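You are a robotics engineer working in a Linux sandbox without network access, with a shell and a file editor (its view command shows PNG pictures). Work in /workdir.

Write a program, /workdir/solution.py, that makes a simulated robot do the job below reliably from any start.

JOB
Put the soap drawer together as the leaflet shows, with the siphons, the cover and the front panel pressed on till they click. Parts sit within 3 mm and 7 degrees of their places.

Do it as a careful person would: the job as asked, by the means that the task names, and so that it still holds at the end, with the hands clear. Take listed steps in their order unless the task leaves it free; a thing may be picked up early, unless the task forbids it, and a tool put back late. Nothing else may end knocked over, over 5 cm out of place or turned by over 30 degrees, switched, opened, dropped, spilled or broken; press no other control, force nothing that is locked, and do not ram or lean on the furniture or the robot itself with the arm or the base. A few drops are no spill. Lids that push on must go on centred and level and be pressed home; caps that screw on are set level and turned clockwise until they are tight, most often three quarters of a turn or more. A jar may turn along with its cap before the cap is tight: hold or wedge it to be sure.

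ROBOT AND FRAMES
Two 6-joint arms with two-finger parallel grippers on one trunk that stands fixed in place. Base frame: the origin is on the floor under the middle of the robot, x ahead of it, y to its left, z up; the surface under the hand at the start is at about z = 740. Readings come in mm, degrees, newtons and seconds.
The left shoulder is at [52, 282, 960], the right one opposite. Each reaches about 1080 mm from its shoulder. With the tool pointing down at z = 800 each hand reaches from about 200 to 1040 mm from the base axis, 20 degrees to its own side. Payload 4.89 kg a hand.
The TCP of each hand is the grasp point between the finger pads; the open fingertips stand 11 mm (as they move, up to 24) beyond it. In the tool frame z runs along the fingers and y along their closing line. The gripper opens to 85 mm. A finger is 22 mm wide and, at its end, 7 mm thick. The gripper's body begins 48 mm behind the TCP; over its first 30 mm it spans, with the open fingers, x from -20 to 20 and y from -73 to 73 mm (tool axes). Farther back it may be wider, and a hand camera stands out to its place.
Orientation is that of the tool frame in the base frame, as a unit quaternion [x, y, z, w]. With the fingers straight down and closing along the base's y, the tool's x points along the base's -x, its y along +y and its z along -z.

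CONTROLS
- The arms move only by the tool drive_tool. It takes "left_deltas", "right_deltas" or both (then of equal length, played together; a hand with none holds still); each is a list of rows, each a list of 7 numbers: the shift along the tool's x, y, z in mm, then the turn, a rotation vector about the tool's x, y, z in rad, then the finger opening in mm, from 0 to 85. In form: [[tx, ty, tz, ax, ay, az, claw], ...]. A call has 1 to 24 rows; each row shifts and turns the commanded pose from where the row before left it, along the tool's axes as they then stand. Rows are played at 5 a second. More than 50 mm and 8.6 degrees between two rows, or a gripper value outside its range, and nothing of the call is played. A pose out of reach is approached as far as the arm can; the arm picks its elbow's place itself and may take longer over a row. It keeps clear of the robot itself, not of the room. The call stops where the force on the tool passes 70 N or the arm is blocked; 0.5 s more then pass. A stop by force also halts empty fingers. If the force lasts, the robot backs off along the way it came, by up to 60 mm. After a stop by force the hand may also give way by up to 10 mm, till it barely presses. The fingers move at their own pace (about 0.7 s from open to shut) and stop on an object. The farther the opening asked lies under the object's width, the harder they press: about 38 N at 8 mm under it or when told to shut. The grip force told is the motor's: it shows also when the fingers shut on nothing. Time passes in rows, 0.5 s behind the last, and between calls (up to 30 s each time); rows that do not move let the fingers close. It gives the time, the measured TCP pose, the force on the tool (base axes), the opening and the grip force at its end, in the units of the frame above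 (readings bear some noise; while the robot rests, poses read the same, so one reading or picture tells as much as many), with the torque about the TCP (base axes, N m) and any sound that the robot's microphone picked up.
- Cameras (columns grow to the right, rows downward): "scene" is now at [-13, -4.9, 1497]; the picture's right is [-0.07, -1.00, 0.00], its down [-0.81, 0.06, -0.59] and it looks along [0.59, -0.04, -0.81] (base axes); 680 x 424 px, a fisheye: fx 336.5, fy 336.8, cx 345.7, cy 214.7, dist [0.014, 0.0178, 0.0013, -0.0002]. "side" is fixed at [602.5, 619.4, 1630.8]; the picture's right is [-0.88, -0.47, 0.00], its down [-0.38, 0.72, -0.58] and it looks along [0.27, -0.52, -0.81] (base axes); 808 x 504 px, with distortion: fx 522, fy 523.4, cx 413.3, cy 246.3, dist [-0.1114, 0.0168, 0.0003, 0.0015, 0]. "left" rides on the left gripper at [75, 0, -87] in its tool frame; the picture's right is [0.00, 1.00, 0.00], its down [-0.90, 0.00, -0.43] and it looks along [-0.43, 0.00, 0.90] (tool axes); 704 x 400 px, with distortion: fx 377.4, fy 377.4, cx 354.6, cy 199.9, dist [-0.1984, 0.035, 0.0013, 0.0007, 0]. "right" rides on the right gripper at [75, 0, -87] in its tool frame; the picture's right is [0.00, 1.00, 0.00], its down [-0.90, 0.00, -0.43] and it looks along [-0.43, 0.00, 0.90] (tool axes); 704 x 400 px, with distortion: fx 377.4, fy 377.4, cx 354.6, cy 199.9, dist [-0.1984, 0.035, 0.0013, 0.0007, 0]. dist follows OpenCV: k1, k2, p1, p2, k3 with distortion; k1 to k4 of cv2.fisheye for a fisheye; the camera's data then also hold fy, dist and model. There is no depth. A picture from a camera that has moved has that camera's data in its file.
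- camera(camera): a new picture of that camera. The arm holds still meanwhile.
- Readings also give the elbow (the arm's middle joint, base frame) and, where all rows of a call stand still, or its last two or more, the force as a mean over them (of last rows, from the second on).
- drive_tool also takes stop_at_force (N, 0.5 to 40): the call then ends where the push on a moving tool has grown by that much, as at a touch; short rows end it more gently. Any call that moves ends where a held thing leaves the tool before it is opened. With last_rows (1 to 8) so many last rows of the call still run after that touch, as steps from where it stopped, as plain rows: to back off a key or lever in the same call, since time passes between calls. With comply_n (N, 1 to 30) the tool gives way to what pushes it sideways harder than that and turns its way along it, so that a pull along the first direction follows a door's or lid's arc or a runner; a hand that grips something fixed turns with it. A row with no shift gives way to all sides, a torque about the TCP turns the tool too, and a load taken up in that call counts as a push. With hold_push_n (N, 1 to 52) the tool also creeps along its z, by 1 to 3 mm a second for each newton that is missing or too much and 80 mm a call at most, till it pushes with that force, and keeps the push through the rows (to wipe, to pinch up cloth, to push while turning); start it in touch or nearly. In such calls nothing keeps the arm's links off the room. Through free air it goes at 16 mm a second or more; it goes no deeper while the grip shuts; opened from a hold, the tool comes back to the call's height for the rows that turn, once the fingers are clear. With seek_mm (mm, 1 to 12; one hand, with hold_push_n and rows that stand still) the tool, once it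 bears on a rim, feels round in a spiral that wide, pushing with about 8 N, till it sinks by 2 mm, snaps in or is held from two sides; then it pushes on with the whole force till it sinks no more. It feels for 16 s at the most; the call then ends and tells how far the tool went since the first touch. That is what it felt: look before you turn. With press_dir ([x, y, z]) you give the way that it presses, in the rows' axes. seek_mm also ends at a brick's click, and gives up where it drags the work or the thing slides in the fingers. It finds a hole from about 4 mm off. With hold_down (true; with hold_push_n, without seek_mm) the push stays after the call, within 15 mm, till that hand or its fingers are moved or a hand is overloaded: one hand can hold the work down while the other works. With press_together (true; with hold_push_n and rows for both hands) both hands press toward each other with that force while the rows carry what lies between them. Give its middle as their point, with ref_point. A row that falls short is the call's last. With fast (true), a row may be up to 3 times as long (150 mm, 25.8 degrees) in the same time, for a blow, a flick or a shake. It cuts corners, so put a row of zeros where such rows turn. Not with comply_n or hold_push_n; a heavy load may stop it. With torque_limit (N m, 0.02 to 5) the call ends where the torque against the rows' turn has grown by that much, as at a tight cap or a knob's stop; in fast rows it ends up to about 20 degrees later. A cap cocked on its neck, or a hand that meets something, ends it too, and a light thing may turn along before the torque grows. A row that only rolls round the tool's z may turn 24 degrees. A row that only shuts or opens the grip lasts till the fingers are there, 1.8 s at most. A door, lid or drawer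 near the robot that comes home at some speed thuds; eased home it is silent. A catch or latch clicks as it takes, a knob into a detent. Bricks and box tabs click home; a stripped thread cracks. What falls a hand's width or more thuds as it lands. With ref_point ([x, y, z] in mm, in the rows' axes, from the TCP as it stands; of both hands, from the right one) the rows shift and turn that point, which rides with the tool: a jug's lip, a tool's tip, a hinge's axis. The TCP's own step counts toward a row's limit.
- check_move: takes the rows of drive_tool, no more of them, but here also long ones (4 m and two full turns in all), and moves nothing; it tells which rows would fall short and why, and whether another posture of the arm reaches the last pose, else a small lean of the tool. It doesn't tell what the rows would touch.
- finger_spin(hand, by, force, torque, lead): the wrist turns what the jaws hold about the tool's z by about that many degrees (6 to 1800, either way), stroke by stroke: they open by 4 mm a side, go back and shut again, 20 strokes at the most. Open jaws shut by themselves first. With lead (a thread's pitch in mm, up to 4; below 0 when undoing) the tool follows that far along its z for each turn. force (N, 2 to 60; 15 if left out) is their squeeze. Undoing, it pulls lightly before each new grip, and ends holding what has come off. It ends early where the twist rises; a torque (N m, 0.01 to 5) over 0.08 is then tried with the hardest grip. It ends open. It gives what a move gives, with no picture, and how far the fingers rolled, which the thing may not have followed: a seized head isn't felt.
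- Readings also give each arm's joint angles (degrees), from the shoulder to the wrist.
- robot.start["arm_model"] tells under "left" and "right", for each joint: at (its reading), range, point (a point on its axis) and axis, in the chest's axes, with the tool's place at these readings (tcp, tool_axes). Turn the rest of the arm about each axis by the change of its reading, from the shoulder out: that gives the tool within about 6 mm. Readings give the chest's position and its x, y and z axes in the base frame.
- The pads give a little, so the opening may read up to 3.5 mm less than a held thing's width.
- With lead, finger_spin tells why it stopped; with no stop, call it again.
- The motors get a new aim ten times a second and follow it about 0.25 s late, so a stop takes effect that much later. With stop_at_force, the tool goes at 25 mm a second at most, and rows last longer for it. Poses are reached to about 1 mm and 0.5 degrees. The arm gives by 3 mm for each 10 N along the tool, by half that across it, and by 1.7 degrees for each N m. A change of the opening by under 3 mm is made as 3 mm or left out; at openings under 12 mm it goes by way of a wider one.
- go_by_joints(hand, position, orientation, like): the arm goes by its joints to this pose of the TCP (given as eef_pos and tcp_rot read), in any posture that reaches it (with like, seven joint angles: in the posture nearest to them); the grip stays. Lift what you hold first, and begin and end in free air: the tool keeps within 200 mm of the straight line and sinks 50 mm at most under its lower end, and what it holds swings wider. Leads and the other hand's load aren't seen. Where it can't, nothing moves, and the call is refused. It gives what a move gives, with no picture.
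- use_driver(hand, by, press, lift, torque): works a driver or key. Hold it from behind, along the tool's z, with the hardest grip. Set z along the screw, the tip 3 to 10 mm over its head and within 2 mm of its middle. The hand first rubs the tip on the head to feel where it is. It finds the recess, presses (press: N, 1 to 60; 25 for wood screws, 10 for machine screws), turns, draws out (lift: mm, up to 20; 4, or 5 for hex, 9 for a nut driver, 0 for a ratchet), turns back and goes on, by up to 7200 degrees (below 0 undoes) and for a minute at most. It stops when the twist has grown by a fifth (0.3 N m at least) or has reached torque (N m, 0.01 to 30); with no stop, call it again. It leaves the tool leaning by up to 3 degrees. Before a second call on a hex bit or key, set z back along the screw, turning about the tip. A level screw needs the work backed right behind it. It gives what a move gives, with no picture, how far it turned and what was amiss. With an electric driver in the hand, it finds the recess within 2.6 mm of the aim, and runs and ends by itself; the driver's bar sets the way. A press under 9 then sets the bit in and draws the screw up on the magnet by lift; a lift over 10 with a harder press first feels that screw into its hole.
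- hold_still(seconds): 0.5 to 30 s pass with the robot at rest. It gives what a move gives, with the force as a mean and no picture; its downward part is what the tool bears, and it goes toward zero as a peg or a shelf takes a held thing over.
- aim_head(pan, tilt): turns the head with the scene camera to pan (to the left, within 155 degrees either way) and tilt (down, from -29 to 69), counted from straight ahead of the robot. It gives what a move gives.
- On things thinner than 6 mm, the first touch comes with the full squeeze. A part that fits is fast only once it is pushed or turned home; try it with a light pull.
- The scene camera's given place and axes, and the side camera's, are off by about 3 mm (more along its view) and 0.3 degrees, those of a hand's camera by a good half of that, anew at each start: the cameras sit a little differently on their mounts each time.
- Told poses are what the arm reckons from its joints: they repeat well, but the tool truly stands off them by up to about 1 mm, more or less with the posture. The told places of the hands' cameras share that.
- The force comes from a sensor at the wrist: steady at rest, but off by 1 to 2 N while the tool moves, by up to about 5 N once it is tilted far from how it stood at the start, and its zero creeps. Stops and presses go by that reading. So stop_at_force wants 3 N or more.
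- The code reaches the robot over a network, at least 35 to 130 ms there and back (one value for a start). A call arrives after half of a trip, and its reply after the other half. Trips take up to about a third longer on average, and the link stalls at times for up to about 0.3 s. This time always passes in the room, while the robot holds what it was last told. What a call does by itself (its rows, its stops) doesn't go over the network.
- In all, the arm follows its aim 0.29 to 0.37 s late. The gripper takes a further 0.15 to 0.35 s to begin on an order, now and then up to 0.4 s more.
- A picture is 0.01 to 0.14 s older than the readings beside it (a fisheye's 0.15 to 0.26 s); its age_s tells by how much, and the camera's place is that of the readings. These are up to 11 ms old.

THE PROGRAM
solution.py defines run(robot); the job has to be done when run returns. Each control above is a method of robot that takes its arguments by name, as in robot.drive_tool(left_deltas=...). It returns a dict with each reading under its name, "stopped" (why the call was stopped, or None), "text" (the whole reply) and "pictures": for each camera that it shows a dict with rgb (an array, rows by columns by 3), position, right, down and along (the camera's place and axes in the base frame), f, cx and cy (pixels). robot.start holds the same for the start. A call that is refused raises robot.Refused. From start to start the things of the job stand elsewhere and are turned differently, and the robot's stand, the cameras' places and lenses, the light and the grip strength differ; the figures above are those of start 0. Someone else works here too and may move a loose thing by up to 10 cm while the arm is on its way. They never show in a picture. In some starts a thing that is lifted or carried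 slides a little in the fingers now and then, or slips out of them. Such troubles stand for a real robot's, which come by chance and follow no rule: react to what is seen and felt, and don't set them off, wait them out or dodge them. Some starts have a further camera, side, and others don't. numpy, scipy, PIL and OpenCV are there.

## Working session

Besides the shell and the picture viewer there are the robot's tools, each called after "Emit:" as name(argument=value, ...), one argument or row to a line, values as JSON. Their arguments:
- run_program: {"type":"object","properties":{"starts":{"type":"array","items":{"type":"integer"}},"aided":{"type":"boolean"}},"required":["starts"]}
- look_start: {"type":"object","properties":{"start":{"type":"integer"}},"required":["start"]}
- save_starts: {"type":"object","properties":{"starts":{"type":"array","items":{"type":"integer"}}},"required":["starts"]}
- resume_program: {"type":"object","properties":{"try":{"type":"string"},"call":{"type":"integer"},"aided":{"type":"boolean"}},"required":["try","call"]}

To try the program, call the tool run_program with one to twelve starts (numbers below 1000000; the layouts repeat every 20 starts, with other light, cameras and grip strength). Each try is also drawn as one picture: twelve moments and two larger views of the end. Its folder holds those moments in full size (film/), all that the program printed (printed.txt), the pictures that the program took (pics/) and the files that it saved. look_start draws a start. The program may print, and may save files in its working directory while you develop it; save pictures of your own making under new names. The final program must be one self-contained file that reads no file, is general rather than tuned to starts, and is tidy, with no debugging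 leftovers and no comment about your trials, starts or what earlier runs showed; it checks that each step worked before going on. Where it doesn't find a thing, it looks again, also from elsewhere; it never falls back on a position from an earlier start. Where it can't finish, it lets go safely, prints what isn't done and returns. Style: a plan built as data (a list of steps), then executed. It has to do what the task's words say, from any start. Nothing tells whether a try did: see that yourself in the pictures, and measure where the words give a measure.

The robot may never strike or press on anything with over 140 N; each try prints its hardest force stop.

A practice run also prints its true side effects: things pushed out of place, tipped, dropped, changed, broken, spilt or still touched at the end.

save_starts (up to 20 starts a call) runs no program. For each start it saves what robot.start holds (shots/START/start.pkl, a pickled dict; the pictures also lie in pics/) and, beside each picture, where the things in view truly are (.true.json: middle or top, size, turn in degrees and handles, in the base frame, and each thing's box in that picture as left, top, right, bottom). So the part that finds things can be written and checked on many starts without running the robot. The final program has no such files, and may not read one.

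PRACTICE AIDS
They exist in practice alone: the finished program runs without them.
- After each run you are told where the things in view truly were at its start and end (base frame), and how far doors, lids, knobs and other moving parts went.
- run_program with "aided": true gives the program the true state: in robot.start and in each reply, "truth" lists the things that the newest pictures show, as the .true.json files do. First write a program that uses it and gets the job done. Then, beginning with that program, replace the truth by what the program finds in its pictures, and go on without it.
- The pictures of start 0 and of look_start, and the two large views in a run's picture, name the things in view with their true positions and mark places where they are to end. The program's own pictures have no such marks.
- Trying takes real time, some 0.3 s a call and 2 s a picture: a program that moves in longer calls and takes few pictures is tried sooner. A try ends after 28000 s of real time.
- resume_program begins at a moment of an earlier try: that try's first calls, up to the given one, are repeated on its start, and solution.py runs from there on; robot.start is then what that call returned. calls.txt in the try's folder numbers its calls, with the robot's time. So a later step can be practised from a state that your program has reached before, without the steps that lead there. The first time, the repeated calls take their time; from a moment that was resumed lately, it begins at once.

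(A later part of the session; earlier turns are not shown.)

```bash
cd /workdir/dev && cat src/50* src/60* src/70*
```

```text
# ----------------------------------------------------------------------------
# Where the arms reach, and the room they take
# ----------------------------------------------------------------------------

UPPER_ARM, FOREARM, SIDESTEP, WRIST, HAND = 425.0, 392.0, 134.0, 100.0, 242.0
DOWN = turn(Y, 180)


class Linkage:
    """One arm's geometry. A posture is: the heading of the arm's plane, the wrist's reach and
    height in that plane, and the three wrist angles (radians), all as for the left arm."""

    def __init__(self, base):
        self.mirror = np.diag([1.0, np.sign(base[1]), 1.0, 1.0])
        self.base = base * self.mirror.diagonal()[:3]

    @staticmethod
    def _plane(swing, pitch):
        c, s, zero = np.cos(swing), np.sin(swing), np.zeros_like(swing)
        out, side = np.stack([c, s, zero], -1), np.stack([-s, c, zero], -1)
        return out, side, out * np.cos(pitch)[..., None] - Z * np.sin(pitch)[..., None]

    def posture(self, tools):
        T = self.mirror @ tools @ self.mirror
        x, y, z = T[..., :3, 0], T[..., :3, 1], T[..., :3, 2]
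        hub = T[..., :3, 3] - HAND * z - self.base
        away = np.maximum(np.hypot(hub[..., 0], hub[..., 1]), SIDESTEP)
        swing = np.arctan2(hub[..., 1], hub[..., 0]) + np.arcsin(SIDESTEP / away)
        pitch = np.arctan2(-z[..., 0] * np.cos(swing) - z[..., 1] * np.sin(swing), -z[..., 2])
        out, side, link = self._plane(swing, pitch)
        wrist = hub - WRIST * link
        return np.stack([swing, (wrist * out).sum(-1), wrist[..., 2], pitch,
                         np.arcsin(np.clip((z * side).sum(-1), -1, 1)),
                         np.arctan2(-(y * link).sum(-1), -(x * link).sum(-1))], -1)

    def tool(self, postures):
        swing, reach, height, pitch, lean, roll = np.moveaxis(postures, -1, 0)[..., None]
        out, side, link = self._plane(swing[..., 0], pitch[..., 0])
        z = np.cross(side, link) * np.cos(lean) + side * np.sin(lean)
        x = np.cross(z, link) * np.sin(roll) - link * np.cos(roll)
        place = self.base + reach * out + height * Z - SIDESTEP * side + WRIST * link + HAND * z
        T = np.zeros(postures.shape[:-1] + (4, 4))
        T[..., :3, :], T[..., 3, 3] = np.stack([x, np.cross(z, x), z, place], -1), 1
        return self.mirror @ T @ self.mirror

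    @staticmethod
    def _bends(postures):
        reach, height = postures[..., 1], postures[..., 2]
        elbow = np.arccos(np.clip((reach ** 2 + height ** 2 - UPPER_ARM ** 2 - FOREARM ** 2)
                                  / (2 * UPPER_ARM * FOREARM), -1, 1))
        return np.arctan2(reach, height) - np.arctan2(
            FOREARM * np.sin(elbow), UPPER_ARM + FOREARM * np.cos(elbow)), elbow

    def slack(self, postures):
        """Degrees left to the nearest limit; below zero a posture is not to be used."""
        shoulder, elbow = np.degrees(self._bends(postures))
        swing, _, _, pitch, lean, roll = np.degrees(np.moveaxis(postures, -1, 0))
        return np.min([elbow - 12, 145 - elbow, 80 - np.abs(swing), shoulder + elbow - pitch + 50,
                       200 - shoulder - elbow + pitch, 72 - np.abs(lean), 173 - np.abs(roll)], axis=0)

    def balls(self, postures, gap):
        """The whole arm as balls (x, y, z, radius) in the base frame."""
        out, side, link = self._plane(postures[..., 0], postures[..., 3])
        shoulder = self._bends(postures)[0][..., None]
        tools = self.tool(postures)
        z = tools[..., :3, 2] * self.mirror.diagonal()[:3]
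        elbow = self.base + UPPER_ARM * (out * np.sin(shoulder) + Z * np.cos(shoulder))
        wrist = self.base + postures[..., 1:2] * out + postures[..., 2:3] * Z
        hub = wrist - SIDESTEP * side + WRIST * link
        rods = [(self.base - 138 * side, elbow - 138 * side, 62, 6),
                (elbow - 150 * side, elbow + 10 * side, 68, 3), (elbow, wrist, 48, 8),
                (wrist + 25 * side, wrist - SIDESTEP * side, 47, 4),
                (hub - 125 * link, hub, 47, 4), (hub - 25 * z, hub + 95 * z, 46, 4)]
        arm = np.stack([np.insert(a + (b - a) * t, 3, radius, -1)
                        for a, b, radius, n in rods for t in np.linspace(0, 1, n)], -2)
        return np.concatenate([arm * self.mirror.diagonal(), placed(tools, hand_balls(gap))], -2)


def clearance(balls, obstacles, enough=40.0):
    """The least gap between each set of balls and the table or an obstacle (shape, pose)."""
    gaps = np.minimum(balls[..., 2] - balls[..., 3] - TABLE_Z, enough)
    for shape, T in obstacles:
        local = carry(inverse(T), balls[..., :3])
        beyond = np.maximum(shape.points.min(0) - local, local - shape.points.max(0)).max(-1)
        near = beyond - balls[..., 3] < gaps
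        gaps[near] = np.minimum(gaps[near], shape.distance(local[near]) - balls[near][:, 3])
    return gaps.min(-1)


def ball_gap(balls, others):
    """The least gap between each set of balls and other balls."""
    apart = np.linalg.norm(balls[..., None, :3] - others[:, :3], axis=-1)
    return (apart - balls[..., None, 3] - others[:, 3]).min((-1, -2))
# ----------------------------------------------------------------------------
# Driving the robot
# ----------------------------------------------------------------------------

PRESSES_N = (20.0, 36.0, 52.0)


class Mishap(Exception):
    """Something went otherwise than planned."""


class Rig:
    """The robot with its latest readings."""

    def __init__(self, robot):
        self.robot, self.reading = robot, robot.start
        self.table_hues = {}
        self.clicks = 0
        self.arms = [Arm(self, "left"), Arm(self, "right")]

    def call(self, control, **arguments):
        try:
            reply = getattr(self.robot, control)(**arguments)
        except self.robot.Refused as refusal:
            raise Mishap(f"{control} was refused: {refusal}") from refusal
        self.reading = {**self.reading, **reply}
        self.clicks += any(sound in str(reply.get("heard")) for sound in ("snap", "click"))
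        return reply

    def view(self, camera, offset=0.0):
        """A new picture. The first one of each camera has to show the table as a whole."""
        picture = self.call("camera", camera=camera)["pictures"][camera]
        view = View(picture, offset, np.vstack([arm.balls() for arm in self.arms]),
                    self.table_hues.get(camera))
        self.table_hues[camera] = view.table_hue
        return view


class Arm:
    def __init__(self, rig, side):
        self.rig, self.side = rig, side
        self.linkage = Linkage(np.add(rig.reading["chest position"],
                                      rig.reading["arm_model"][side]["point"][0]))
        self.aim, self.claw = self.tool, 85.0
        self.camera_offset = None
        self.held = self.in_hand = None

    @property
    def tool(self):
        return pose(Rotation.from_quat(self.read("tcp_rot")).as_matrix(), self.read("eef_pos"))

    @property
    def gap(self):
        return self.read("finger_gap")

    def read(self, name):
        return self.rig.reading[f"{self.side}_{name}"]

    def balls(self):
        return self.linkage.balls(self.linkage.posture(self.tool), self.gap)

    def own_side(self, T):
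        """A pose meant for the left arm, mirrored if this is the right one."""
        return self.linkage.mirror @ T @ self.linkage.mirror

    def view(self):
        if self.camera_offset is None:
            self._calibrate()
        return self.rig.view(self.side, self.tool[:3, :3] @ self.camera_offset)

    def _calibrate(self):
        """Measure how far the camera is off its told place, by the open fingers that it shows."""
        view = View(self.rig.call("camera", camera=self.side)["pictures"][self.side])
        pads = fit(OPEN_PADS, self.tool, [view], self.tool, (2, 2, 3, 0.01, 0.01, 0.01),
                   reaches=(20, 12, 6, 4))
        self.camera_offset = -(inverse(self.tool) @ pads.pose)[:3, 3] * (pads.support > 0.6)

    def move(self, *goals, step=45.0, **options):
        """Go through tool poses in straight lines. Tells whether the last one was reached."""
        marks = [self.aim]
        for goal in goals:
            start = marks[-1]
            leg = inverse(start) @ goal
            d = np.append(leg[:3, 3], np.degrees(rotation_vector(leg)))
            count = int(max(np.linalg.norm(d[:3]) / step, np.linalg.norm(d[3:]) / 8.4)) + 1
            marks += [start @ twist(d * i / count) for i in range(1, count)] + [goal]
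        marks.append(marks[-1])
        for first in range(0, len(marks) - 1, 24):
            stretch = marks[first:first + 25]
            if self._play([inverse(a) @ b for a, b in zip(stretch, stretch[1:])], **options):
                self.aim = self.tool
                return False
            self.aim = stretch[-1]
        self._correct_aim()
        return True

    def _play(self, legs, **options):
        rows = [[*map(float, (*leg[:3, 3], *rotation_vector(leg), self.claw))] for leg in legs]
        return self.rig.call("drive_tool", **{f"{self.side}_deltas": rows}, **options)["stopped"]

    def _correct_aim(self):
        """Readings scatter round the commanded pose, so they correct it a share at a time."""
        off = inverse(self.aim) @ self.tool
        d = np.append(off[:3, 3], np.degrees(rotation_vector(off)))
        self.aim = self.tool if np.abs(d).max() > 2.5 else self.aim @ twist(0.35 * d)

    def go(self, *goals, **options):
        if not self.move(*goals, **options):
            raise Mishap(f"the {self.side} hand was {self.rig.reading['stopped']}")

    def set_fingers(self, opening):
        if self.claw != min(opening, 85.0):
            self.claw = min(opening, 85.0)
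            self._play([np.eye(4)] * 2)

    def press(self):
        """Push down, harder and harder till something clicks, then ease off."""
        clicks, down = self.rig.clicks, (-self.aim[2, :3]).tolist()
        for force in PRESSES_N:
            if self.rig.clicks == clicks:
                self._play([np.eye(4)] * 8, hold_push_n=force, press_dir=down)
        self._play([np.eye(4)] * 8, hold_push_n=2.0, press_dir=down)
        self.aim = self.tool
# ----------------------------------------------------------------------------
# Choosing hands, grasps and ways
# ----------------------------------------------------------------------------

STANDOFF = shift(0, 0, -50)  # from a grasp back to where the hand stops to look
SPARE = 12.0                 # the fingers open this much wider than the thing
LIFT = 35.0
HOVER = 10.0
REGRASP_COST = 3.0


def as_balls(thing, T):
    points = thing.shape.points
    return np.insert(carry(T, points[::max(1, len(points) // 120)]), 3, 0, 1)


def tilt_of(T):
    """By how many degrees tools lean from pointing down."""
    return np.degrees(np.arccos(np.clip(-T[..., 2, 2], -1, 1)))


def effort(arm, tools, gap, lift, obstacles, margin=1.0):
    """The cost of working at each tool pose: infinite out of reach, or where there is no room."""
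    stages = np.stack([tools, tools @ STANDOFF, shift(0, 0, lift) @ tools], -3)
    postures = arm.linkage.posture(stages)
    slack = arm.linkage.slack(postures).min(-1)
    tilt, roll = tilt_of(tools), np.degrees(np.abs(tools[..., 2, 1]))
    usable = (slack > 0) & (tilt < 62) & (roll < 32) & (np.ptp(postures[..., 5], axis=-1) < 1)
    room = np.full(usable.shape, -np.inf)
    room[usable] = clearance(arm.linkage.balls(postures[usable], min(gap, 85)), obstacles).min(-1)
    cost = ((tilt / 30) ** 2 + (roll / 12) ** 2 + 2 * np.exp(-np.abs(slack) / 8)
            + 4 * np.exp(-np.maximum(room, margin) / 4) + 0.02 * postures[..., 0, 5] ** 2)
    return np.where(room > margin, cost, np.inf)


@dataclass
class Handling:
    """One carry: a grasp, and a place on the table to grasp anew or None for the seat."""
    arm: Arm
    grasp: Grasp
    station: np.ndarray


class Bench:
    """What is known of the table and the things on it, and the plans that follow from it."""

    def __init__(self, arms):
        self.arms = arms
        self.loose = {}
        self.fitted = []
        self.table = None

    def seat(self, part):
        return self.loose[DRAWER] @ part.seat

    def obstacles(self, *but):
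        places = dict(self.loose)
        if DRAWER in places and DRAWER not in but:
            places.update({part: self.seat(part) for part in self.fitted})
        return [(thing.shape, T) for thing, T in places.items() if thing not in but]

    def grasp_costs(self, thing, places, lift=LIFT):
        """The cost of holding a thing, by place, twin, arm and grasp."""
        obstacles = self.obstacles(thing) + [(part.shape, self.seat(part)) for part in self.fitted
                                             if thing is DRAWER]
        tools = (np.array(places)[:, None] @ thing.twins)[:, :, None] @ [g.pose for g in thing.grasps]
        widths = np.array([grasp.width for grasp in thing.grasps])
        costs = np.empty((*tools.shape[:2], len(self.arms), len(widths)))
        for (i, arm), width in itertools.product(enumerate(self.arms), set(widths)):
            costs[:, :, i, widths == width] = effort(arm, tools[:, :, widths == width],
                                                     width + SPARE, lift, obstacles)
        return costs + [grasp.cost for grasp in thing.grasps]

    def seat_costs(self, part):
        """The cost of putting a part in, by arm and grasp: the straighter, the better."""
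        tilts = np.array([tilt_of(grasp.pose) for grasp in part.grasps])
        room = clearance(as_balls(part, shift(0, 0, 3) @ self.seat(part)), self.obstacles(part, DRAWER))
        costs = self.grasp_costs(part, [self.seat(part)], part.entry + HOVER)[0].min(0)
        return costs + np.where((tilts < 46) & (room > 1), (tilts / 10) ** 2, np.inf)

    def free_spots(self, thing, *near):
        """For each point, the nearest bare spot of the table with ample room for a thing."""
        inland = ndimage.distance_transform_edt(np.pad(self.table, 1))[1:-1, 1:-1] * CELL > 110
        spots = GRID[::5, ::5][inland[::5, ::5]]
        room = np.min([shape.distance(carry(inverse(T), spots + 10 * Z))
                       for shape, T in self.obstacles(thing)], axis=0) - thing.shape.radius
        return [spots[np.argmin(np.linalg.norm(spots - point, axis=1) + 20 * np.maximum(70 - room, 0))]
                for point in near]

    def stations(self, thing, point):
        """Poses in which a thing can be set down, near a point or well within reach."""
        spots = self.free_spots(thing, point, (620, 250, TABLE_Z), (620, -250, TABLE_Z),
                                (560, 0, TABLE_Z))
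        return np.array([shift(spot) @ turn(Z, yaw) @ rest for spot in spots
                         for rest in thing.rests[:thing.safe_rests] for yaw in range(0, 360, 30)])

    def handling(self, part):
        """The first carry of the cheapest chain of carries that ends in the part's seat."""
        here = self.loose[part]
        take = self.grasp_costs(part, [here])[0]
        to_go = direct = self.seat_costs(part)
        if (take + direct).min() > direct.min() + REGRASP_COST:
            stations = self.stations(part, here[:3, 3])
            held = self.grasp_costs(part, stations).min(1)
            fare = REGRASP_COST + np.linalg.norm(stations[:, :3, 3] - here[:3, 3], axis=1) / 200
            for _ in range(3):
                by_station = held + ((held + to_go).min((1, 2)) + fare)[:, None, None]
                to_go = np.minimum(direct, by_station.min(0))
        total = take + to_go
        if not np.isfinite(total.min()):
            raise Mishap(f"there is no way to take the {part.name} to its place")
        twin, i, k = np.unravel_index(total.argmin(), total.shape)
        grasp = part.grasps[k]
        station = None if to_go[i, k] == direct[i, k] else stations[by_station[:, i, k].argmin()]
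        return Handling(self.arms[i], Grasp(part.twins[twin] @ grasp.pose, grasp.width, total.min()),
                        station)

    def drawer_handling(self, parts):
        """A short pull that brings the seats within reach, or None if they are as it stands."""
        here = self.loose[DRAWER]

        def seats_cost(T):
            trial = Bench(self.arms)
            trial.loose, trial.fitted = {**self.loose, DRAWER: T}, self.fitted
            return sum(min(trial.seat_costs(part).min(), 100) for part in parts)

        best, best_cost = None, seats_cost(here) - 2 * REGRASP_COST
        if best_cost < 2 * len(parts):
            return None
        take = self.grasp_costs(DRAWER, [here])[0, 0]
        for way, length, yaw in itertools.product(range(90, 271, 30), (25, 42), (0, -12, 12, -22, 22)):
            T = shift(length * turn(Z, way)[:3, 0]) @ here @ turn(Z, yaw)
            if clearance(as_balls(DRAWER, T @ shift(0, 0, 9)), self.obstacles(DRAWER)) < 8:
                continue
            carry_costs = take + self.grasp_costs(DRAWER, [T])[0, 0]
            cost = seats_cost(T) + carry_costs.min() / 2 + length / 40 + abs(yaw) / 15
            if cost < best_cost:
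                i, k = np.unravel_index(carry_costs.argmin(), take.shape)
                best, best_cost = Handling(self.arms[i], DRAWER.grasps[k], T), cost
        return best

    def handiest(self, arm, places, lift):
        """Of some places for what an arm holds, and of their twins, the easiest to get to."""
        places = (np.array(places)[:, None] @ arm.held.twins).reshape(-1, 4, 4)
        tools = places @ inverse(arm.in_hand)
        costs = (effort(arm, tools, arm.gap + SPARE / 2, lift, self.obstacles(), margin=-2.0)
                 + np.linalg.norm((tools - arm.aim)[:, :3, 3], axis=1) / 200)
        if not np.isfinite(costs.min()):
            raise Mishap(f"the {arm.held.name} does not sit in the fingers so that it can be placed")
        return places[costs.argmin()]

    def route(self, arm, goal):
        """Tool poses that lead to a goal, clear of the things and of the other arm."""
        linkage, obstacles = arm.linkage, self.obstacles()
        others = np.vstack([other.balls() for other in self.arms if other is not arm])
        ends = linkage.posture(np.array([arm.aim, goal]))
        heights = np.array([arm.aim[2, 3], goal[2, 3]])
        for rise, pull in ((None, 1), (0, 1), (50, 1), (50, 0.85), (120, 1), (120, 0.8), (200, 0.7)):
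            raised = ends.copy()
            if rise is not None:
                raised[:, 2] += np.maximum(min(heights.max(), TABLE_Z + 250) + rise - heights, 0)
                limit = np.maximum(np.hypot(*ends.T[1:3]), 780) * pull
                raised[:, 1] = np.minimum(raised[:, 1],
                                          np.sqrt(np.maximum(limit ** 2 - raised[:, 2] ** 2, 300 ** 2)))
            corners = [ends[0], *raised, ends[1]]
            postures = [ends[0]]
            for a, b in zip(corners, corners[1:]):
                change = np.abs(b - a) * (900, 1, 1, 320, 320, 270)
                postures += list(np.linspace(a, b, int(np.ceil(np.linalg.norm(change) / 16)) + 1)[1:])
            postures = np.array(postures)
            tools, balls = linkage.tool(postures), linkage.balls(postures, arm.gap)
            if arm.held:
                balls = np.hstack([balls, placed(tools, as_balls(arm.held, arm.in_hand))])
            room = np.minimum(clearance(balls, obstacles), ball_gap(balls, others) / 2)
            steps = np.arange(len(room))
            wanted = np.minimum(np.minimum(room[0] + steps, room[-1] + steps[::-1]) - 3, 18)
            if np.all(room >= wanted) and room[-1] > 0:
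                return [*tools[2:-1:2], goal]
        raise Mishap(f"the {arm.side} arm has no free way")
```

```bash
cd /workdir/dev && cat src/80* && cat build.py devlog.py ed.py lg.sh sf.py t_held.py t_find.py t_plan.py dbg.py; ls ../runs; df -h /workdir | tail -1
```

```text
# ----------------------------------------------------------------------------
# The steps
# ----------------------------------------------------------------------------

PARKED = shift(500, 400, 1110) @ turn(Z, -35) @ DOWN
OUTLOOKS = (shift(640, 170, 1120) @ turn(Y, 10) @ DOWN,
            shift(700, 290, 1120) @ turn(Z, -10) @ turn(Y, 4) @ DOWN)
TOUCH_N = 6.0
NUDGES = ((0, 0), (0, 0), (0.8, 0.8), (-0.8, -0.8), (0.8, -0.8), (-0.8, 0.8),
          (2, 0), (-2, 0), (0, 2), (0, -2))
ATTEMPTS = 3
SEEN = 0.55  # a fit with less support than this has not found its thing


def offset_between(thing, a, b):
    """How far a thing's middle is off (mm) and by how much it is turned (degrees)."""
    turns = Rotation.from_matrix((inverse(a) @ b @ thing.twins)[:, :3, :3]).magnitude()
    turned = angle_between(a[:3, 2], b[:3, 2]) if thing.twins is ALL_ROUND else np.degrees(turns.min())
    return np.linalg.norm(carry(a, thing.shape.middle) - carry(b, thing.shape.middle)), turned


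class Job:
    def __init__(self, robot):
        self.rig = Rig(robot)
        self.bench = Bench(self.rig.arms)

    # Getting about

    def travel(self, arm, goal):
        if np.abs(goal - arm.aim).max() > 0.02:
            arm.go(*self.bench.route(arm, goal))

    def park(self, *but):
        for arm in self.rig.arms:
            parked = arm.own_side(PARKED)
            if arm not in but and np.linalg.norm((parked - arm.aim)[:3, 3]) > 5:
                self.travel(arm, parked)

    # Looking

    def survey(self):
        """Find everything that is loose, in new pictures from the head and from both hands."""
        self.park()
        self.rig.call("aim_head", pan=0, tilt=42)
        views = [self.rig.view("scene")]
        for arm in self.rig.arms:
            arm.set_fingers(85)
            for outlook in OUTLOOKS:
                self.travel(arm, arm.own_side(outlook))
                views.append(arm.view())
            self.park()
        finder = Finder(views)
        for thing in THINGS:
            if thing not in self.bench.fitted:
                result = finder.find(thing)
                if result.support > SEEN:
                    finder.found[thing] = result.pose
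            if thing is DRAWER and DRAWER in finder.found:
                finder.align_on(DRAWER, result.pose)
                finder.found.update({part: result.pose @ part.seat for part in self.bench.fitted})
        self.bench.table = finder.table
        self.bench.loose = {thing: T for thing, T in finder.found.items()
                            if thing not in self.bench.fitted}

    def locate(self, thing, view, covers=()):
        """Measure a loose thing again; tells how far it is from where it was thought to be."""
        before = self.bench.loose[thing]
        covers = [*covers, *self.bench.obstacles(thing),
                  *((part.shape, self.bench.seat(part)) for part in self.bench.fitted)]
        result = fit_resting(thing, before, [view], covers)
        if result.support < SEEN:
            raise Mishap(f"the {thing.name} is not where it was")
        self.bench.loose[thing] = result.pose
        return offset_between(thing, before, result.pose)[0]

    def locate_in_hand(self, arm, view):
        """Measure how a thing sits in the fingers; tells whether it could be made out."""
        thing, tool = arm.held, arm.tool
        if arm.gap < 1:
            raise Mishap(f"the {thing.name} has slipped out of the fingers")
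        pads = tool @ shift(0, 0, fingertip(arm.gap) - 7)
        for doubt, reaches in (((1.5, 0.5, 1.5, 0.4, 2, 0.5), (14, 6, 4, 4)),
                               ((4, 0.5, 5, 0.4, 10, 0.5), (40, 20, 10, 4, 4))):
            result = fit(thing, tool @ arm.in_hand, [view], pads, doubt, reaches=reaches)
            if result.support > 0.7:
                break
        if result.support > SEEN:
            arm.in_hand = inverse(tool) @ result.pose
        return result.support > SEEN

    # Handling

    def grip(self, thing, handling):
        arm, grasp, loose = handling.arm, handling.grasp, self.bench.loose
        self.park(arm)
        arm.set_fingers(grasp.width + SPARE)
        self.travel(arm, loose[thing] @ grasp.pose @ STANDOFF)
        self.locate(thing, arm.view())
        goal = loose[thing] @ grasp.pose
        arm.go(goal @ STANDOFF @ shift(0, 0, 15))
        arm.go(goal, stop_at_force=TOUCH_N, step=5)
        if self.locate(thing, arm.view()) > 4:
            raise Mishap(f"the {thing.name} has moved")
        arm.set_fingers(0)
        if not grasp.width - 3.5 < arm.gap < grasp.width + 2:
            arm.set_fingers(max(grasp.width, arm.gap) + SPARE)
            raise Mishap(f"the fingers did not close on the {thing.name}")
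        del loose[thing]
        arm.held, arm.in_hand = thing, inverse(grasp.pose)

    def pick(self, part, handling):
        arm = handling.arm
        self.grip(part, handling)
        arm.go(shift(0, 0, LIFT) @ arm.aim, step=10)
        if not self.locate_in_hand(arm, arm.view()):
            raise Mishap(f"the {part.name} has shifted in the fingers")

    def let_go(self, arm, place):
        self.bench.loose[arm.held] = place
        arm.held = None
        arm.set_fingers(arm.gap + SPARE)
        arm.go(arm.aim @ STANDOFF, step=12)

    def put_down(self, arm, stations):
        place = self.bench.handiest(arm, stations, LIFT)
        self.travel(arm, shift(0, 0, LIFT) @ place @ inverse(arm.in_hand))
        self.locate_in_hand(arm, arm.view())
        goal = place @ inverse(arm.in_hand)
        arm.go(shift(0, 0, LIFT - 5) @ goal)
        if arm.move(shift(0, 0, 5) @ goal, stop_at_force=TOUCH_N, step=5):
            arm.move(shift(0, 0, -8) @ goal, stop_at_force=3, step=0.8)
        self.let_go(arm, place)

    def line_up(self, arm, twin):
        """The tool pose that seats the held part, from one picture of both part and drawer."""
        part = arm.held
        for _ in range(3):
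            view = arm.view()
            if not self.locate_in_hand(arm, view):
                raise Mishap(f"the {part.name} has shifted in the fingers")
            self.locate(DRAWER, view, [(part.shape, arm.tool @ arm.in_hand)])
            goal = self.bench.seat(part) @ twin @ inverse(arm.in_hand)
            hover = shift(0, 0, part.entry + HOVER) @ goal
            if np.linalg.norm((hover - arm.tool)[:3, 3]) < 3:
                break
            arm.go(hover, step=10)
        return goal

    def insert(self, arm):
        """Lower the held part into its seat, and let go of it there."""
        part, clicks = arm.held, self.rig.clicks
        place = self.bench.handiest(arm, [self.bench.seat(part)], part.entry + HOVER)
        twin, above = inverse(self.bench.seat(part)) @ place, shift(0, 0, part.entry + HOVER)
        self.travel(arm, above @ place @ inverse(arm.in_hand))
        for nudge in NUDGES:
            goal = shift(place[:3, :2] @ nudge) @ self.line_up(arm, twin)
            arm.go(shift(0, 0, -4) @ above @ goal)
            arm.move(shift(0, 0, -6) @ goal, stop_at_force=TOUCH_N, step=3)
            if self.rig.clicks > clicks or arm.tool[2, 3] - goal[2, 3] < min(8, 0.7 * part.entry):
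                break
            arm.go(shift(0, 0, (above @ goal - arm.aim)[2, 3]) @ arm.aim, step=8)
        else:
            raise Mishap(f"the {part.name} does not go in")
        if part.clicks and self.rig.clicks == clicks:
            arm.press()
        self.let_go(arm, self.bench.seat(part))
        self.check_seat(part, arm.view())
        if part.clicks and self.rig.clicks == clicks:
            self.push_home(arm, part)
        if part.clicks and self.rig.clicks == clicks:
            raise Mishap(f"the {part.name} has not clicked")
        del self.bench.loose[part]
        self.bench.fitted.append(part)

    def check_seat(self, part, view):
        self.locate(DRAWER, view)
        self.locate(part, view)
        _log('CHECK', part.name, '%.1f %.1f' % offset_between(part, self.bench.seat(part), self.bench.loose[part]))

    def push_home(self, arm, part):
        """Press on the top of a part with the shut fingertips."""
        top = carry(self.bench.loose[part], part.shape.points.max(0) * Z)
        lowest_edge = shift(np.clip(-100 * arm.aim[2, 0], -10, 10), 0, fingertip(0))
        goal = pose(arm.aim[:3, :3], top) @ inverse(lowest_edge)
        arm.go(shift(0, 0, 20) @ goal, step=10)
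        arm.set_fingers(0)
        arm.move(shift(0, 0, -8) @ goal, stop_at_force=TOUCH_N, step=3)
        arm.press()
        arm.go(shift(0, 0, 20) @ goal, step=10)

    # Steps of the plan

    def bring_in_reach(self, *parts):
        handling = self.bench.drawer_handling(parts)
        if handling:
            arm = handling.arm
            self.grip(DRAWER, handling)
            arm.go(handling.station @ handling.grasp.pose, step=5)
            self.let_go(arm, handling.station)
            self.locate(DRAWER, arm.view())

    def assemble(self, part):
        for _ in range(5):
            for thing in (DRAWER, part):
                if thing not in self.bench.loose:
                    raise Mishap(f"the {thing.name} is nowhere to be seen")
            handling = self.bench.handling(part)
            self.pick(part, handling)
            if handling.station is None:
                return self.insert(handling.arm)
            self.put_down(handling.arm, [handling.station])
            self.locate(part, handling.arm.view())
        raise Mishap(f"no grasp of the {part.name} leads to its place")

    def free_hands(self):
        for arm in self.rig.arms:
            if arm.held and arm.gap < 1:
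                arm.held = None
            if arm.held is DRAWER:
                self.let_go(arm, arm.tool @ arm.in_hand)
            elif arm.held:
                arm.move(shift(0, 0, 20) @ arm.aim, step=10)
                self.put_down(arm, self.bench.stations(arm.held, arm.tool[:3, 3]))
            elif arm.tool[2, 3] < TABLE_Z + 150:
                arm.move(arm.aim @ STANDOFF, step=10)

    def recover(self):
        self.free_hands()
        self.survey()


PARTS = (FLAP, BLUE_SIPHON, YELLOW_SIPHON, COVER, PANEL)
PLAN = [
    ("look the table over", Job.survey, ()),
    ("have the drawer within reach", Job.bring_in_reach, PARTS),
    ("slide the flap down between its ribs", Job.assemble, (FLAP,)),
    ("press the blue siphon onto its post", Job.assemble, (BLUE_SIPHON,)),
    ("press the yellow siphon onto its post", Job.assemble, (YELLOW_SIPHON,)),
    ("press the cover on over the siphons", Job.assemble, (COVER,)),
    ("press the front panel down its rail", Job.assemble, (PANEL,)),
    ("take the hands away", Job.park, ()),
]


def run(robot):
    job = Job(robot)
    for number, (title, action, arguments) in enumerate(PLAN):
        for attempt in range(ATTEMPTS):
            try:
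                if attempt:
                    job.recover()
                action(job, *arguments)
                break
            except Mishap as mishap:
                print(f"{title}: {mishap}")
        else:
            print("Not done:", "; ".join(step[0] for step in PLAN[number:]))
            return
    print("The soap drawer is put together.")
import glob,sys,os
os.chdir('/workdir/dev')
s='\n\n\n'.join(open(f).read().strip('\n') for f in sorted(glob.glob('src/*.py')))+'\n'
if 'final' not in sys.argv: s+=open('devlog.py').read()
for a in sys.argv[1:]:
    if a.endswith('.py'): s+=open(a).read()
compile(s,'solution.py','exec'); open('../solution.py','w').write(s); print(len(s.split('\n')),'lines')


# ---- development logging (not part of the final program) ----
import time as _time, pickle as _pickle
_LOG = open('log.txt', 'w'); _REC = []
np.set_printoptions(precision=1, suppress=True, linewidth=250)
def _log(*a): print(*a, file=_LOG, flush=True)
def _six(T): return np.r_[T[:3, 3], np.degrees(rotation_vector(T))]
_S = dict(n=0, job=None, last=None)
def _wrap(cls, name, after=None, before=None):
    f = getattr(cls, name)
    def g(self, *a, **k):
        if before: before(self, *a, **k)
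        r = f(self, *a, **k)
        if after: after(self, r, *a, **k)
        return r
    setattr(cls, name, g)
def _call(self, r, control, **k):
    _S['n'] += 1
    if control != 'drive_tool': return
    h = 'left' if 'left_deltas' in k else 'right'
    extra = [l for l in r['text'].split('\n') if not l.startswith(('left_', 'right_', 'time_s', 'chest', 'head pan', 'stopped', 'left j', 'right j'))]
    o = {a: b for a, b in k.items() if 'deltas' not in a and a != 'press_dir'}
    _log(f"  #{_S['n']} t{r['time_s']} {h[0]} rows{len(k[h + '_deltas'])}", *o.items(), r[h + '_eef_pos'], 'F', r[h + '_force'], 'gap', r[h + '_finger_gap'], (r['stopped'] or '')[:110], *[e[:200] for e in extra])
_wrap(Rig, 'call', _call)
def _view(self, v, camera, offset=0.0): v.tag = (_S['n'], camera); v.balls = np.vstack([a.balls() for a in self.arms])
_wrap(Rig, 'view', _view)
_fit0 = fit
def fit(thing, guess, views, frame, doubt, covers=(), reaches=(14, 6, 4, 4)):
    r = _fit0(thing, guess, views, frame, doubt, covers, reaches)
    if len(views) == 1:
        v = views[0]
        _log(f"    fit#{_S['n']} {thing.name} u{r.support:.2f} d", _six(inverse(frame) @ r.pose @ inverse(guess) @ frame), 'at', carry(r.pose, thing.shape.middle))
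        if hasattr(v, 'tag'):
            nm = {id(t.shape): t.name for t in THINGS}
            _REC.append(dict(tag=v.tag, eye=v.eye, balls=v.balls, hue=v.table_hue, thing=thing.name, guess=guess, frame=frame, doubt=doubt, covers=[(nm.get(id(s)), T) for s, T in covers], reaches=reaches, pose=r.pose, support=r.support))
    return r
_wrap(Finder, 'find', lambda s, r, t, *a: _log('  find', t.name, f'u{r.support:.2f}', carry(r.pose, t.shape.middle), 'tilt %.0f' % angle_between(r.pose[:3, 2], Z)))
def _h(s, r, p):
    _log('HANDLING', getattr(p, 'name', 'drawer'), r and (r.arm.side, r.grasp.width, 'lean %.0f' % tilt_of(r.grasp.pose), 'cost %.1f' % r.grasp.cost, r.station is not None and _six(r.station)))
_wrap(Bench, 'handling', _h); _wrap(Bench, 'drawer_handling', _h)
def _lu(s, r, arm, *a): _S['last'] = r; _log('  line_up goal', r[:3, 3], 'tool', arm.tool[:3, 3], 'aim', arm.aim[:3, 3])
_wrap(Job, 'line_up', _lu)
_wrap(Job, 'let_go', before=lambda s, arm, place: _log('  let_go', arm.held.name, 'in drawer', _six(inverse(s.bench.loose[DRAWER]) @ arm.tool @ arm.in_hand) if DRAWER in s.bench.loose else ''))
_wrap(Mishap, '__init__', before=lambda s, *a: _log('MISHAP', *a))
_run0 = run
def run(robot):
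    t0 = _time.process_time()
    try: _run0(robot)
    finally:
        _pickle.dump(_REC, open('fits.pkl', 'wb')); _log('cpu', _time.process_time() - t0)
def sub(f,a,b):
    import glob
    f=glob.glob(f'/workdir/dev/src/{f}*')[0] if f[0].isdigit() else f
    s=open(f).read(); assert s.count(a)>=1,(f,a); open(f,'w').write(s.replace(a,b))
#!/bin/bash
# lg.sh run from to : log lines between call numbers
awk -v a=$2 -v b=$3 '{ if (match($0,/#[0-9]+/)) n=substr($0,RSTART+1,RLENGTH-1)+0; if (n>=a && n<=b) print }' /workdir/runs/$1/log.txt | sed -e "s/('stop_at_force', /(saf /; s/('hold_push_n', /(push /; s/: the force on the tool changed.*//; s/; the commanded.*//; s/  */ /g" | cut -c1-${4:-150}
# sf.py run:call[:thing] ... : show (and redo) recorded single-view fits
import glob,sys
for f in sorted(glob.glob('/workdir/dev/src/*.py'))+['/workdir/dev/dbg.py']: exec(open(f).read())
BY={t.name:t for t in THINGS}
def rec_view(run,r):
    fs=sorted(glob.glob(f'/workdir/runs/{run}/pics/*_{r["tag"][1]}.png'))
    ev=[(np.linalg.norm(np.array(json.load(open(f.replace('.png','.json')))['position'])-r['raw']),f) for f in fs] if 'raw' in r else None
    if ev: f=[f for e,f in ev if e<0.06]; f=f[r.get('nth',0)] if len(f)>1 else f[0]
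    else:
        calls=[int(l.split()[0]) for l in open(f'/workdir/runs/{run}/calls.txt') if l.strip().endswith('camera')]
        al=[f for f in sorted(glob.glob(f'/workdir/runs/{run}/pics/*.png')) if '/000_' not in f]
        assert len(al)==len(calls),(len(al),len(calls)); f=al[calls.index(r['tag'][0])]
    v=View(loadpic(f),None,r["balls"],r["hue"]); v.eye=r["eye"]; v.axes=r.get("axes",v.axes); return v
def redo(run,r,v=None):
    v=v or rec_view(run,r); cov=[(BY[n].shape,T) for n,T in r['covers'] if n]
    return v,fit(BY[r['thing']],r['guess'],[v],r['frame'],r['doubt'],cov,r['reaches'])
if __name__=='__main__':
    ims=[]
    for a in sys.argv[1:]:
        run,n,*th=a.split(':')
        r=[r for r in pickle.load(open(f'/workdir/runs/{run}/fits.pkl','rb')) if r['tag'][0]==int(n) and (not th or th[0] in r['thing'])][-1]
        v,q=redo(run,r); im=overlay(v,[(BY[r['thing']].shape,q.pose)],sc=1.5 if BY[r['thing']].shape.radius<50 else .7,crop=(480,360))
        cv2.putText(im,f"{a} {r['support']:.2f} {q.support:.2f}",(3,14),0,.5,(0,0,255),1); ims.append(im)
    grid(ims,min(3,len(ims)))
import sys,time; sys.argv,runs=sys.argv[:1],sys.argv[1:]
__name__='x'; exec(open('sf.py').read())
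np.set_printoptions(precision=1)
def tcp_at(run,n):
    ln=[l for l in open(f'../runs/{run}/log.txt') if l.startswith(f'  #{n-1} ')][0]; return np.array(eval(ln[ln.index('['):ln.index(']')+1]))
for run in runs:
    R=pickle.load(open(f'../runs/{run}/fits.pkl','rb')); out=[]; N=None; last=0
    for i,r in enumerate(R):
        th=BY[r['thing']]
        if r['doubt'][1]!=0.5:
            if th is not DRAWER: N=None
            continue
        if r['tag'][0]==last: continue
        last=r['tag'][0]; v=rec_view(run,r); tool=pose(r['frame'][:3,:3],tcp_at(run,last))
        if N is None:
            mount=inverse(tool)@pose(v.axes.T,v.eye); p=R[i-1]; v0=rec_view(run,p); t0=pose(v0.axes.T,v0.eye)@inverse(mount)
            rest=min(th.rests,key=lambda q:angle_between(q[2,:3],p['pose'][2,:3]) if th.twins is not ALL_ROUND else abs(q[2,2]-p['pose'][2,2])); up=rest[2,:3]
            if th.twins is ALL_ROUND: up=np.r_[unit(p['pose'][2,:2])*np.hypot(*up[:2]),up[2]]
            m=carry(p['pose'],th.shape.middle); g=shift(*m[:2],740+carry(rest,th.shape.middle)[2])@turn_onto(p['pose'][:3,:3]@up,Z)@shift(-m)@p['pose']
            q=fit_resting(th,g,[v0],[(BY[n].shape,T) for n,T in p['covers'] if n],carry(inverse(g)@t0,15*Z)); N=inverse(t0)@q.pose; out.append(f'|{th.name[:4]} u{q.support:.2f}'); k=0
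        k+=1
        if k>3: continue
        C=tool@mount; v.eye,v.axes=C[:3,3],C[:3,:3].T
        q=fit_held(th,tool@N,v,r['frame']); d=six(inverse(r['frame'])@q.pose@inverse(tool@N)@r['frame']); N=inverse(tool)@q.pose
        out.append(f'{last}:{d[0]:.1f},{d[2]:.1f},{d[4]:.1f}°{q.support*100:.0f}')
    print(run[-2:],*out)
import glob,time,sys
for f in sorted(glob.glob('src/[1-5]*.py'))+['dbg.py']: exec(open(f).read())
from tool_truth import truth
L={h:Linkage(np.array([60,s*420,960.])) for h,s in(('left',1),('right',-1))}
st=pickle.load(open('../shots/6/start.pkl','rb'))
for h in L:
    T=pose(Rotation.from_quat(st[h+'_tcp_rot']).as_matrix(),st[h+'_eef_pos']); p=L[h].posture(T); T2=T@turn([1,2,3],50)
    print(np.degrees(p[[0,3,4,5]]),np.degrees(L[h]._bends(p)),st[h+'_joint angles'],abs(L[h].tool(L[h].posture(T2))-T2).max())
def tool_of(v):
    A=np.array([[0,1,0],[-.9029,0,-.4299],[-.4299,0,.9029]])
    R=v.axes.T@A; return pose(R,v.eye-R@[75,0,-87])
NM=dict(zip(THINGS,('soap drawer leaflet','soap drawer','drawer front panel','siphon cover','slotted block','liquid flap','softener siphon','bleach siphon')))
ims=[]
for s in map(int,sys.argv[1:]):
  d=glob.glob(f'../runs/00[45]_start{s}')[0]; vs=[]; tr=truth(s%20); t0=time.time()
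  for h in L:
    pic=loadpic(sorted(glob.glob(f'{d}/pics/*_{h}.png'))[1]); v=View(pic); T=tool_of(v)
    F=fit(OPEN_PADS,T,[v],T,[2,2,3,.01,.01,.01],reaches=(20,12,6,4)); off=T[:3,3]-F.pose[:3,3]; print(round(F.support,2),end=' ')
    vs.append(View(pic,off,placed(T,hand_balls(85))))
  vs.append(View(loadpic(sorted(glob.glob(f'{d}/pics/*_scene.png'))[-1]),0,np.vstack([L[h].balls(L[h].posture(shift(541,g*337,1113)@turn(Z,-35*g)@DOWN),0) for h,g in(('left',1),('right',-1))])))
  fd=Finder(vs); print(s,end='')
  for th in THINGS:
    F=fd.find(th); fd.found[th]=F.pose; th is DRAWER and fd.align_on(th,F.pose); t=tr.get(NM[th],dict(centre=[0,0,0],tilt=0,yaw=0))
    e=carry(F.pose,th.shape.middle)-t['centre']
    ax=F.pose[:3,2] if t['tilt']>45 else F.pose[:3,0]
    print(f"  {th.name[:2]} u{F.support:.2f} e{np.linalg.norm(e):.0f} y{(heading(ax)-t['yaw']+90)%360-90:.0f} t{angle_between(F.pose[:3,2],Z)-t['tilt']:.0f}",end='\n' if th in(YELLOW_SIPHON,) else '')
  pickle.dump(({t.name:T for t,T in fd.found.items()},fd.table),open(f'/workdir/dev/world{s%20}.pkl','wb'))
  for v in vs:
    if v.fisheye: ims.append(overlay(v,[(t.shape,T) for t,T in fd.found.items() if t is LEAFLET],1)[80:330,150:550])
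print(time.time()-t0)
grid(ims,5,f'../v/f{sys.argv[1]}.jpg')
import glob,time,sys
for f in sorted(glob.glob('src/*.py'))+['dbg.py']: exec(open(f).read())
from tool_truth import truth
from types import SimpleNamespace as NS
def world(s):
    tr=truth(s); W={}
    def put(th,n,rest,dy=0):
        t=tr[n]; W[th]=shift(*t['centre'][:2],740)@turn(Z,t['yaw']+dy)@th.rests[rest]
    put(DRAWER,'soap drawer',0); W[DRAWER]=W[DRAWER]@shift(-4,0,0); put(FLAP,'liquid flap',1); put(BLOCK,'liquid flap',0); put(COVER,'siphon cover',0)
    put(BLUE_SIPHON,'softener siphon',int(tr['softener siphon']['tilt']>45),180); put(YELLOW_SIPHON,'bleach siphon',int(tr['bleach siphon']['tilt']>45),180)
    ly=tr['drawer front panel']['tilt']>45; put(PANEL,'drawer front panel',3*ly,180*ly)
    W[LEAFLET]=pickle.load(open(f'world{s}.pkl','rb'))[0]['leaflet']
    return W
if __name__=='__main__':
 for s in map(int,sys.argv[1:]):
  rig=Rig(NS(start=pickle.load(open(f'../shots/{s}/start.pkl','rb')))); b=Bench(rig.arms); b.loose=world(s); b.table=pickle.load(open(f'world{s}.pkl','rb'))[1]; t0=time.time()
  print(s,np.array([b.seat_costs(p).min() for p in PARTS]).round(1),end=' ')
  h=b.drawer_handling(PARTS)
  if h: print('DR',six(inverse(b.loose[DRAWER])@h.station)[[0,1,5]].round(),end=' '); b.loose[DRAWER]=h.station
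  for p in PARTS:
    print('|',end='')
    try:
      for i in range(5):
        h=b.handling(p); print(f'{h.arm.side[0]}{h.grasp.width:.0f}/{tilt_of(h.grasp.pose):.0f}/{tilt_of(b.loose[p]@h.grasp.pose):.0f}:{h.grasp.cost:.0f}',end=' ')
        if h.station is None: break
        b.loose[p]=h.station
    except Mishap as e: print('FAIL',end='')
    del b.loose[p]; b.fitted.append(p)
  print(' %.0fs'%(time.time()-t0))
import json,glob,sys,pickle
sys.path.insert(0,'/workdir')
np.set_printoptions(precision=2,suppress=True,linewidth=200)
def loadpic(f):
    d=json.load(open(f.replace('.png','.json'))); d['rgb']=cv2.imread(f)[...,::-1].copy(); return d
def six(T): return np.r_[T[:3,3],np.degrees(rotation_vector(T))]
def overlay(view,items,sc=2,crop=None,pad=20,allp=False):
    im=cv2.resize(view.rgb[...,::-1].astype(np.uint8),None,fx=sc,fy=sc,interpolation=cv2.INTER_CUBIC); U=[]
    for shape,T in items:
        p,al,inw,top,out=shape.visible_edges(carry(inverse(T),view.eye),inverse(T)[:3,2]); P=carry(T,p); ok=view.sees(P); u=(view.project(P)+.5)*sc-.5; U.append(u)
        for a,o,t,l in zip(u,ok,top,out):
            if abs(a).max()<1e4: cv2.circle(im,(int(a[0]*8),int(a[1]*8)),8,(0,0,255) if o and (t or l) else (255,0,255) if o else (0,200,200),-1,cv2.LINE_AA,3)
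    if crop:
        c=(U[0].min(0)+U[0].max(0))/2; im=cv2.getRectSubPix(im,crop,(float(c[0]),float(c[1])))
    return im
def grid(ims,cols,out='/workdir/v/a.jpg'):
    h=max(i.shape[0] for i in ims);w=max(i.shape[1] for i in ims)
    ims=[cv2.copyMakeBorder(i,0,h-i.shape[0],0,w-i.shape[1],0) for i in ims]
    while len(ims)%cols: ims.append(np.zeros_like(ims[0]))
    cv2.imwrite(out,np.vstack([np.hstack(ims[i:i+cols]) for i in range(0,len(ims),cols)]),[cv2.IMWRITE_JPEG_QUALITY,90])
def ortho(view,T,o,u,v,ur,vr,s,g=5,gamma=1):
    U,V=np.meshgrid(np.arange(ur[0],ur[1],1/s),np.arange(vr[1],vr[0],-1/s))
    m=view.project(carry(T,np.array(o)+U[...,None]*u+V[...,None]*v)).astype(np.float32)
    im=cv2.remap(view.rgb[...,::-1].copy(),m[...,0],m[...,1],cv2.INTER_CUBIC); lo,hi=np.percentile(im,[.5,99.8]); im=(255*((im-lo)/(hi-lo)).clip(0,1)**gamma).astype(np.uint8); ov=im.copy()
    A=range(int(np.ceil(ur[0]/g))*g,ur[1],g);B=range(int(np.ceil(vr[0]/g))*g,vr[1],g)
    for a in A: x=int((a-ur[0])*s); cv2.line(ov,(x,0),(x,9999),(0,0,255),1)
    for a in B: y=int((vr[1]-a)*s); cv2.line(ov,(0,y),(9999,y),(0,0,255),1)
    im=cv2.addWeighted(im,.7,ov,.3,0)
    for a in A: cv2.putText(im,str(a),(int((a-ur[0])*s)+1,10),0,.35,(0,0,255),1)
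    for a in B: cv2.putText(im,str(a),(0,int((vr[1]-a)*s)-1),0,.35,(0,0,255),1)
    return im
002_start6
003_start6
004_start20
004_start21
004_start22
004_start23
004_start24
004_start25
004_start26
004_start27
004_start28
004_start29
005_start30
005_start31
005_start32
005_start33
005_start34
005_start35
005_start36
005_start37
005_start38
005_start39
006_start5
007_start5
008_start0
008_start5
008_start8
009_start40
009_start41
009_start42
009_start43
009_start44
009_start46
009_start47
009_start49
009_start50
009_start51
010_start41
010_start46
010_start49
011_start25
/dev/vda        252G  2.2G   80G   3% /
```

View /workdir/start0/pics/000_side.png

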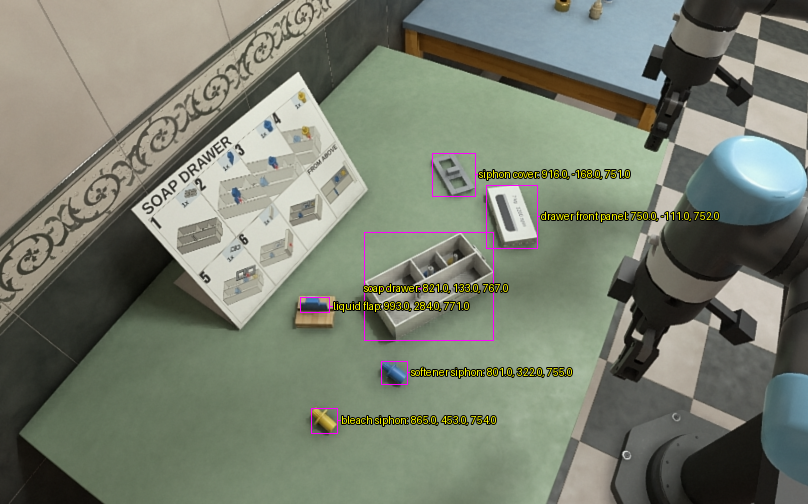

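```bash
cd /workdir && ls runs/009_start43 runs/009_start43/film | head -40; cat runs/009_start43/printed.txt | cut -c1-200 | head -30; cat tool_truth.py; ls v | head -30
```

```text
runs/009_start43:
calls.txt
film
film.png
fits.pkl
log.txt
pics
printed.txt
solution.py

runs/009_start43/film:
00_0s.png
01_9s.png
02_16s.png
03_30s.png
04_53s.png
05_68s.png
06_70s.png
07_83s.png
08_109s.png
09_116s.png
10_124s.png
11_154s.png
slide the flap down between its ribs: the left hand was stopped in row 11 (left hand): the held thing left the tool; the commanded pose is now the measured one
slide the flap down between its ribs: the flap is nowhere to be seen
slide the flap down between its ribs: the flap is not where it was
Not done: slide the flap down between its ribs; press the blue siphon onto its post; press the yellow siphon onto its post; press the cover on over the siphons; press the front panel down its rail; ta
import json,glob,pickle
def truth(s):
    T={}
    for f in sorted(glob.glob(f'/workdir/shots/{s}/pics/*.true.json')):
        for t in json.load(open(f))['things']: T[t['name']]=t
    return T
if __name__=='__main__':
  for s in range(20):
    d=pickle.load(open(f'shots/{s}/start.pkl','rb'))
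    print(s,list(d['pictures']),d['left_eef_pos'],d['right_eef_pos'],d['chest position'],d['head pan, tilt'],[ (p['rgb'].shape[:2],p['f']) for p in d['pictures'].values()])
    for n,t in sorted(truth(s).items()): print('    ',n.ljust(20),t['centre'],t['size'],t['yaw'],t['tilt'],t['foot_top_z'],{k:v for k,v in t.items() if k not in('name','centre','size','yaw','tilt','foot_top_z','box')})
a.jpg
b.jpg
c.jpg
f20.jpg
f30.jpg
m_scene0.jpg
m_scene1.jpg
m_side0.jpg
m_side1.jpg
```

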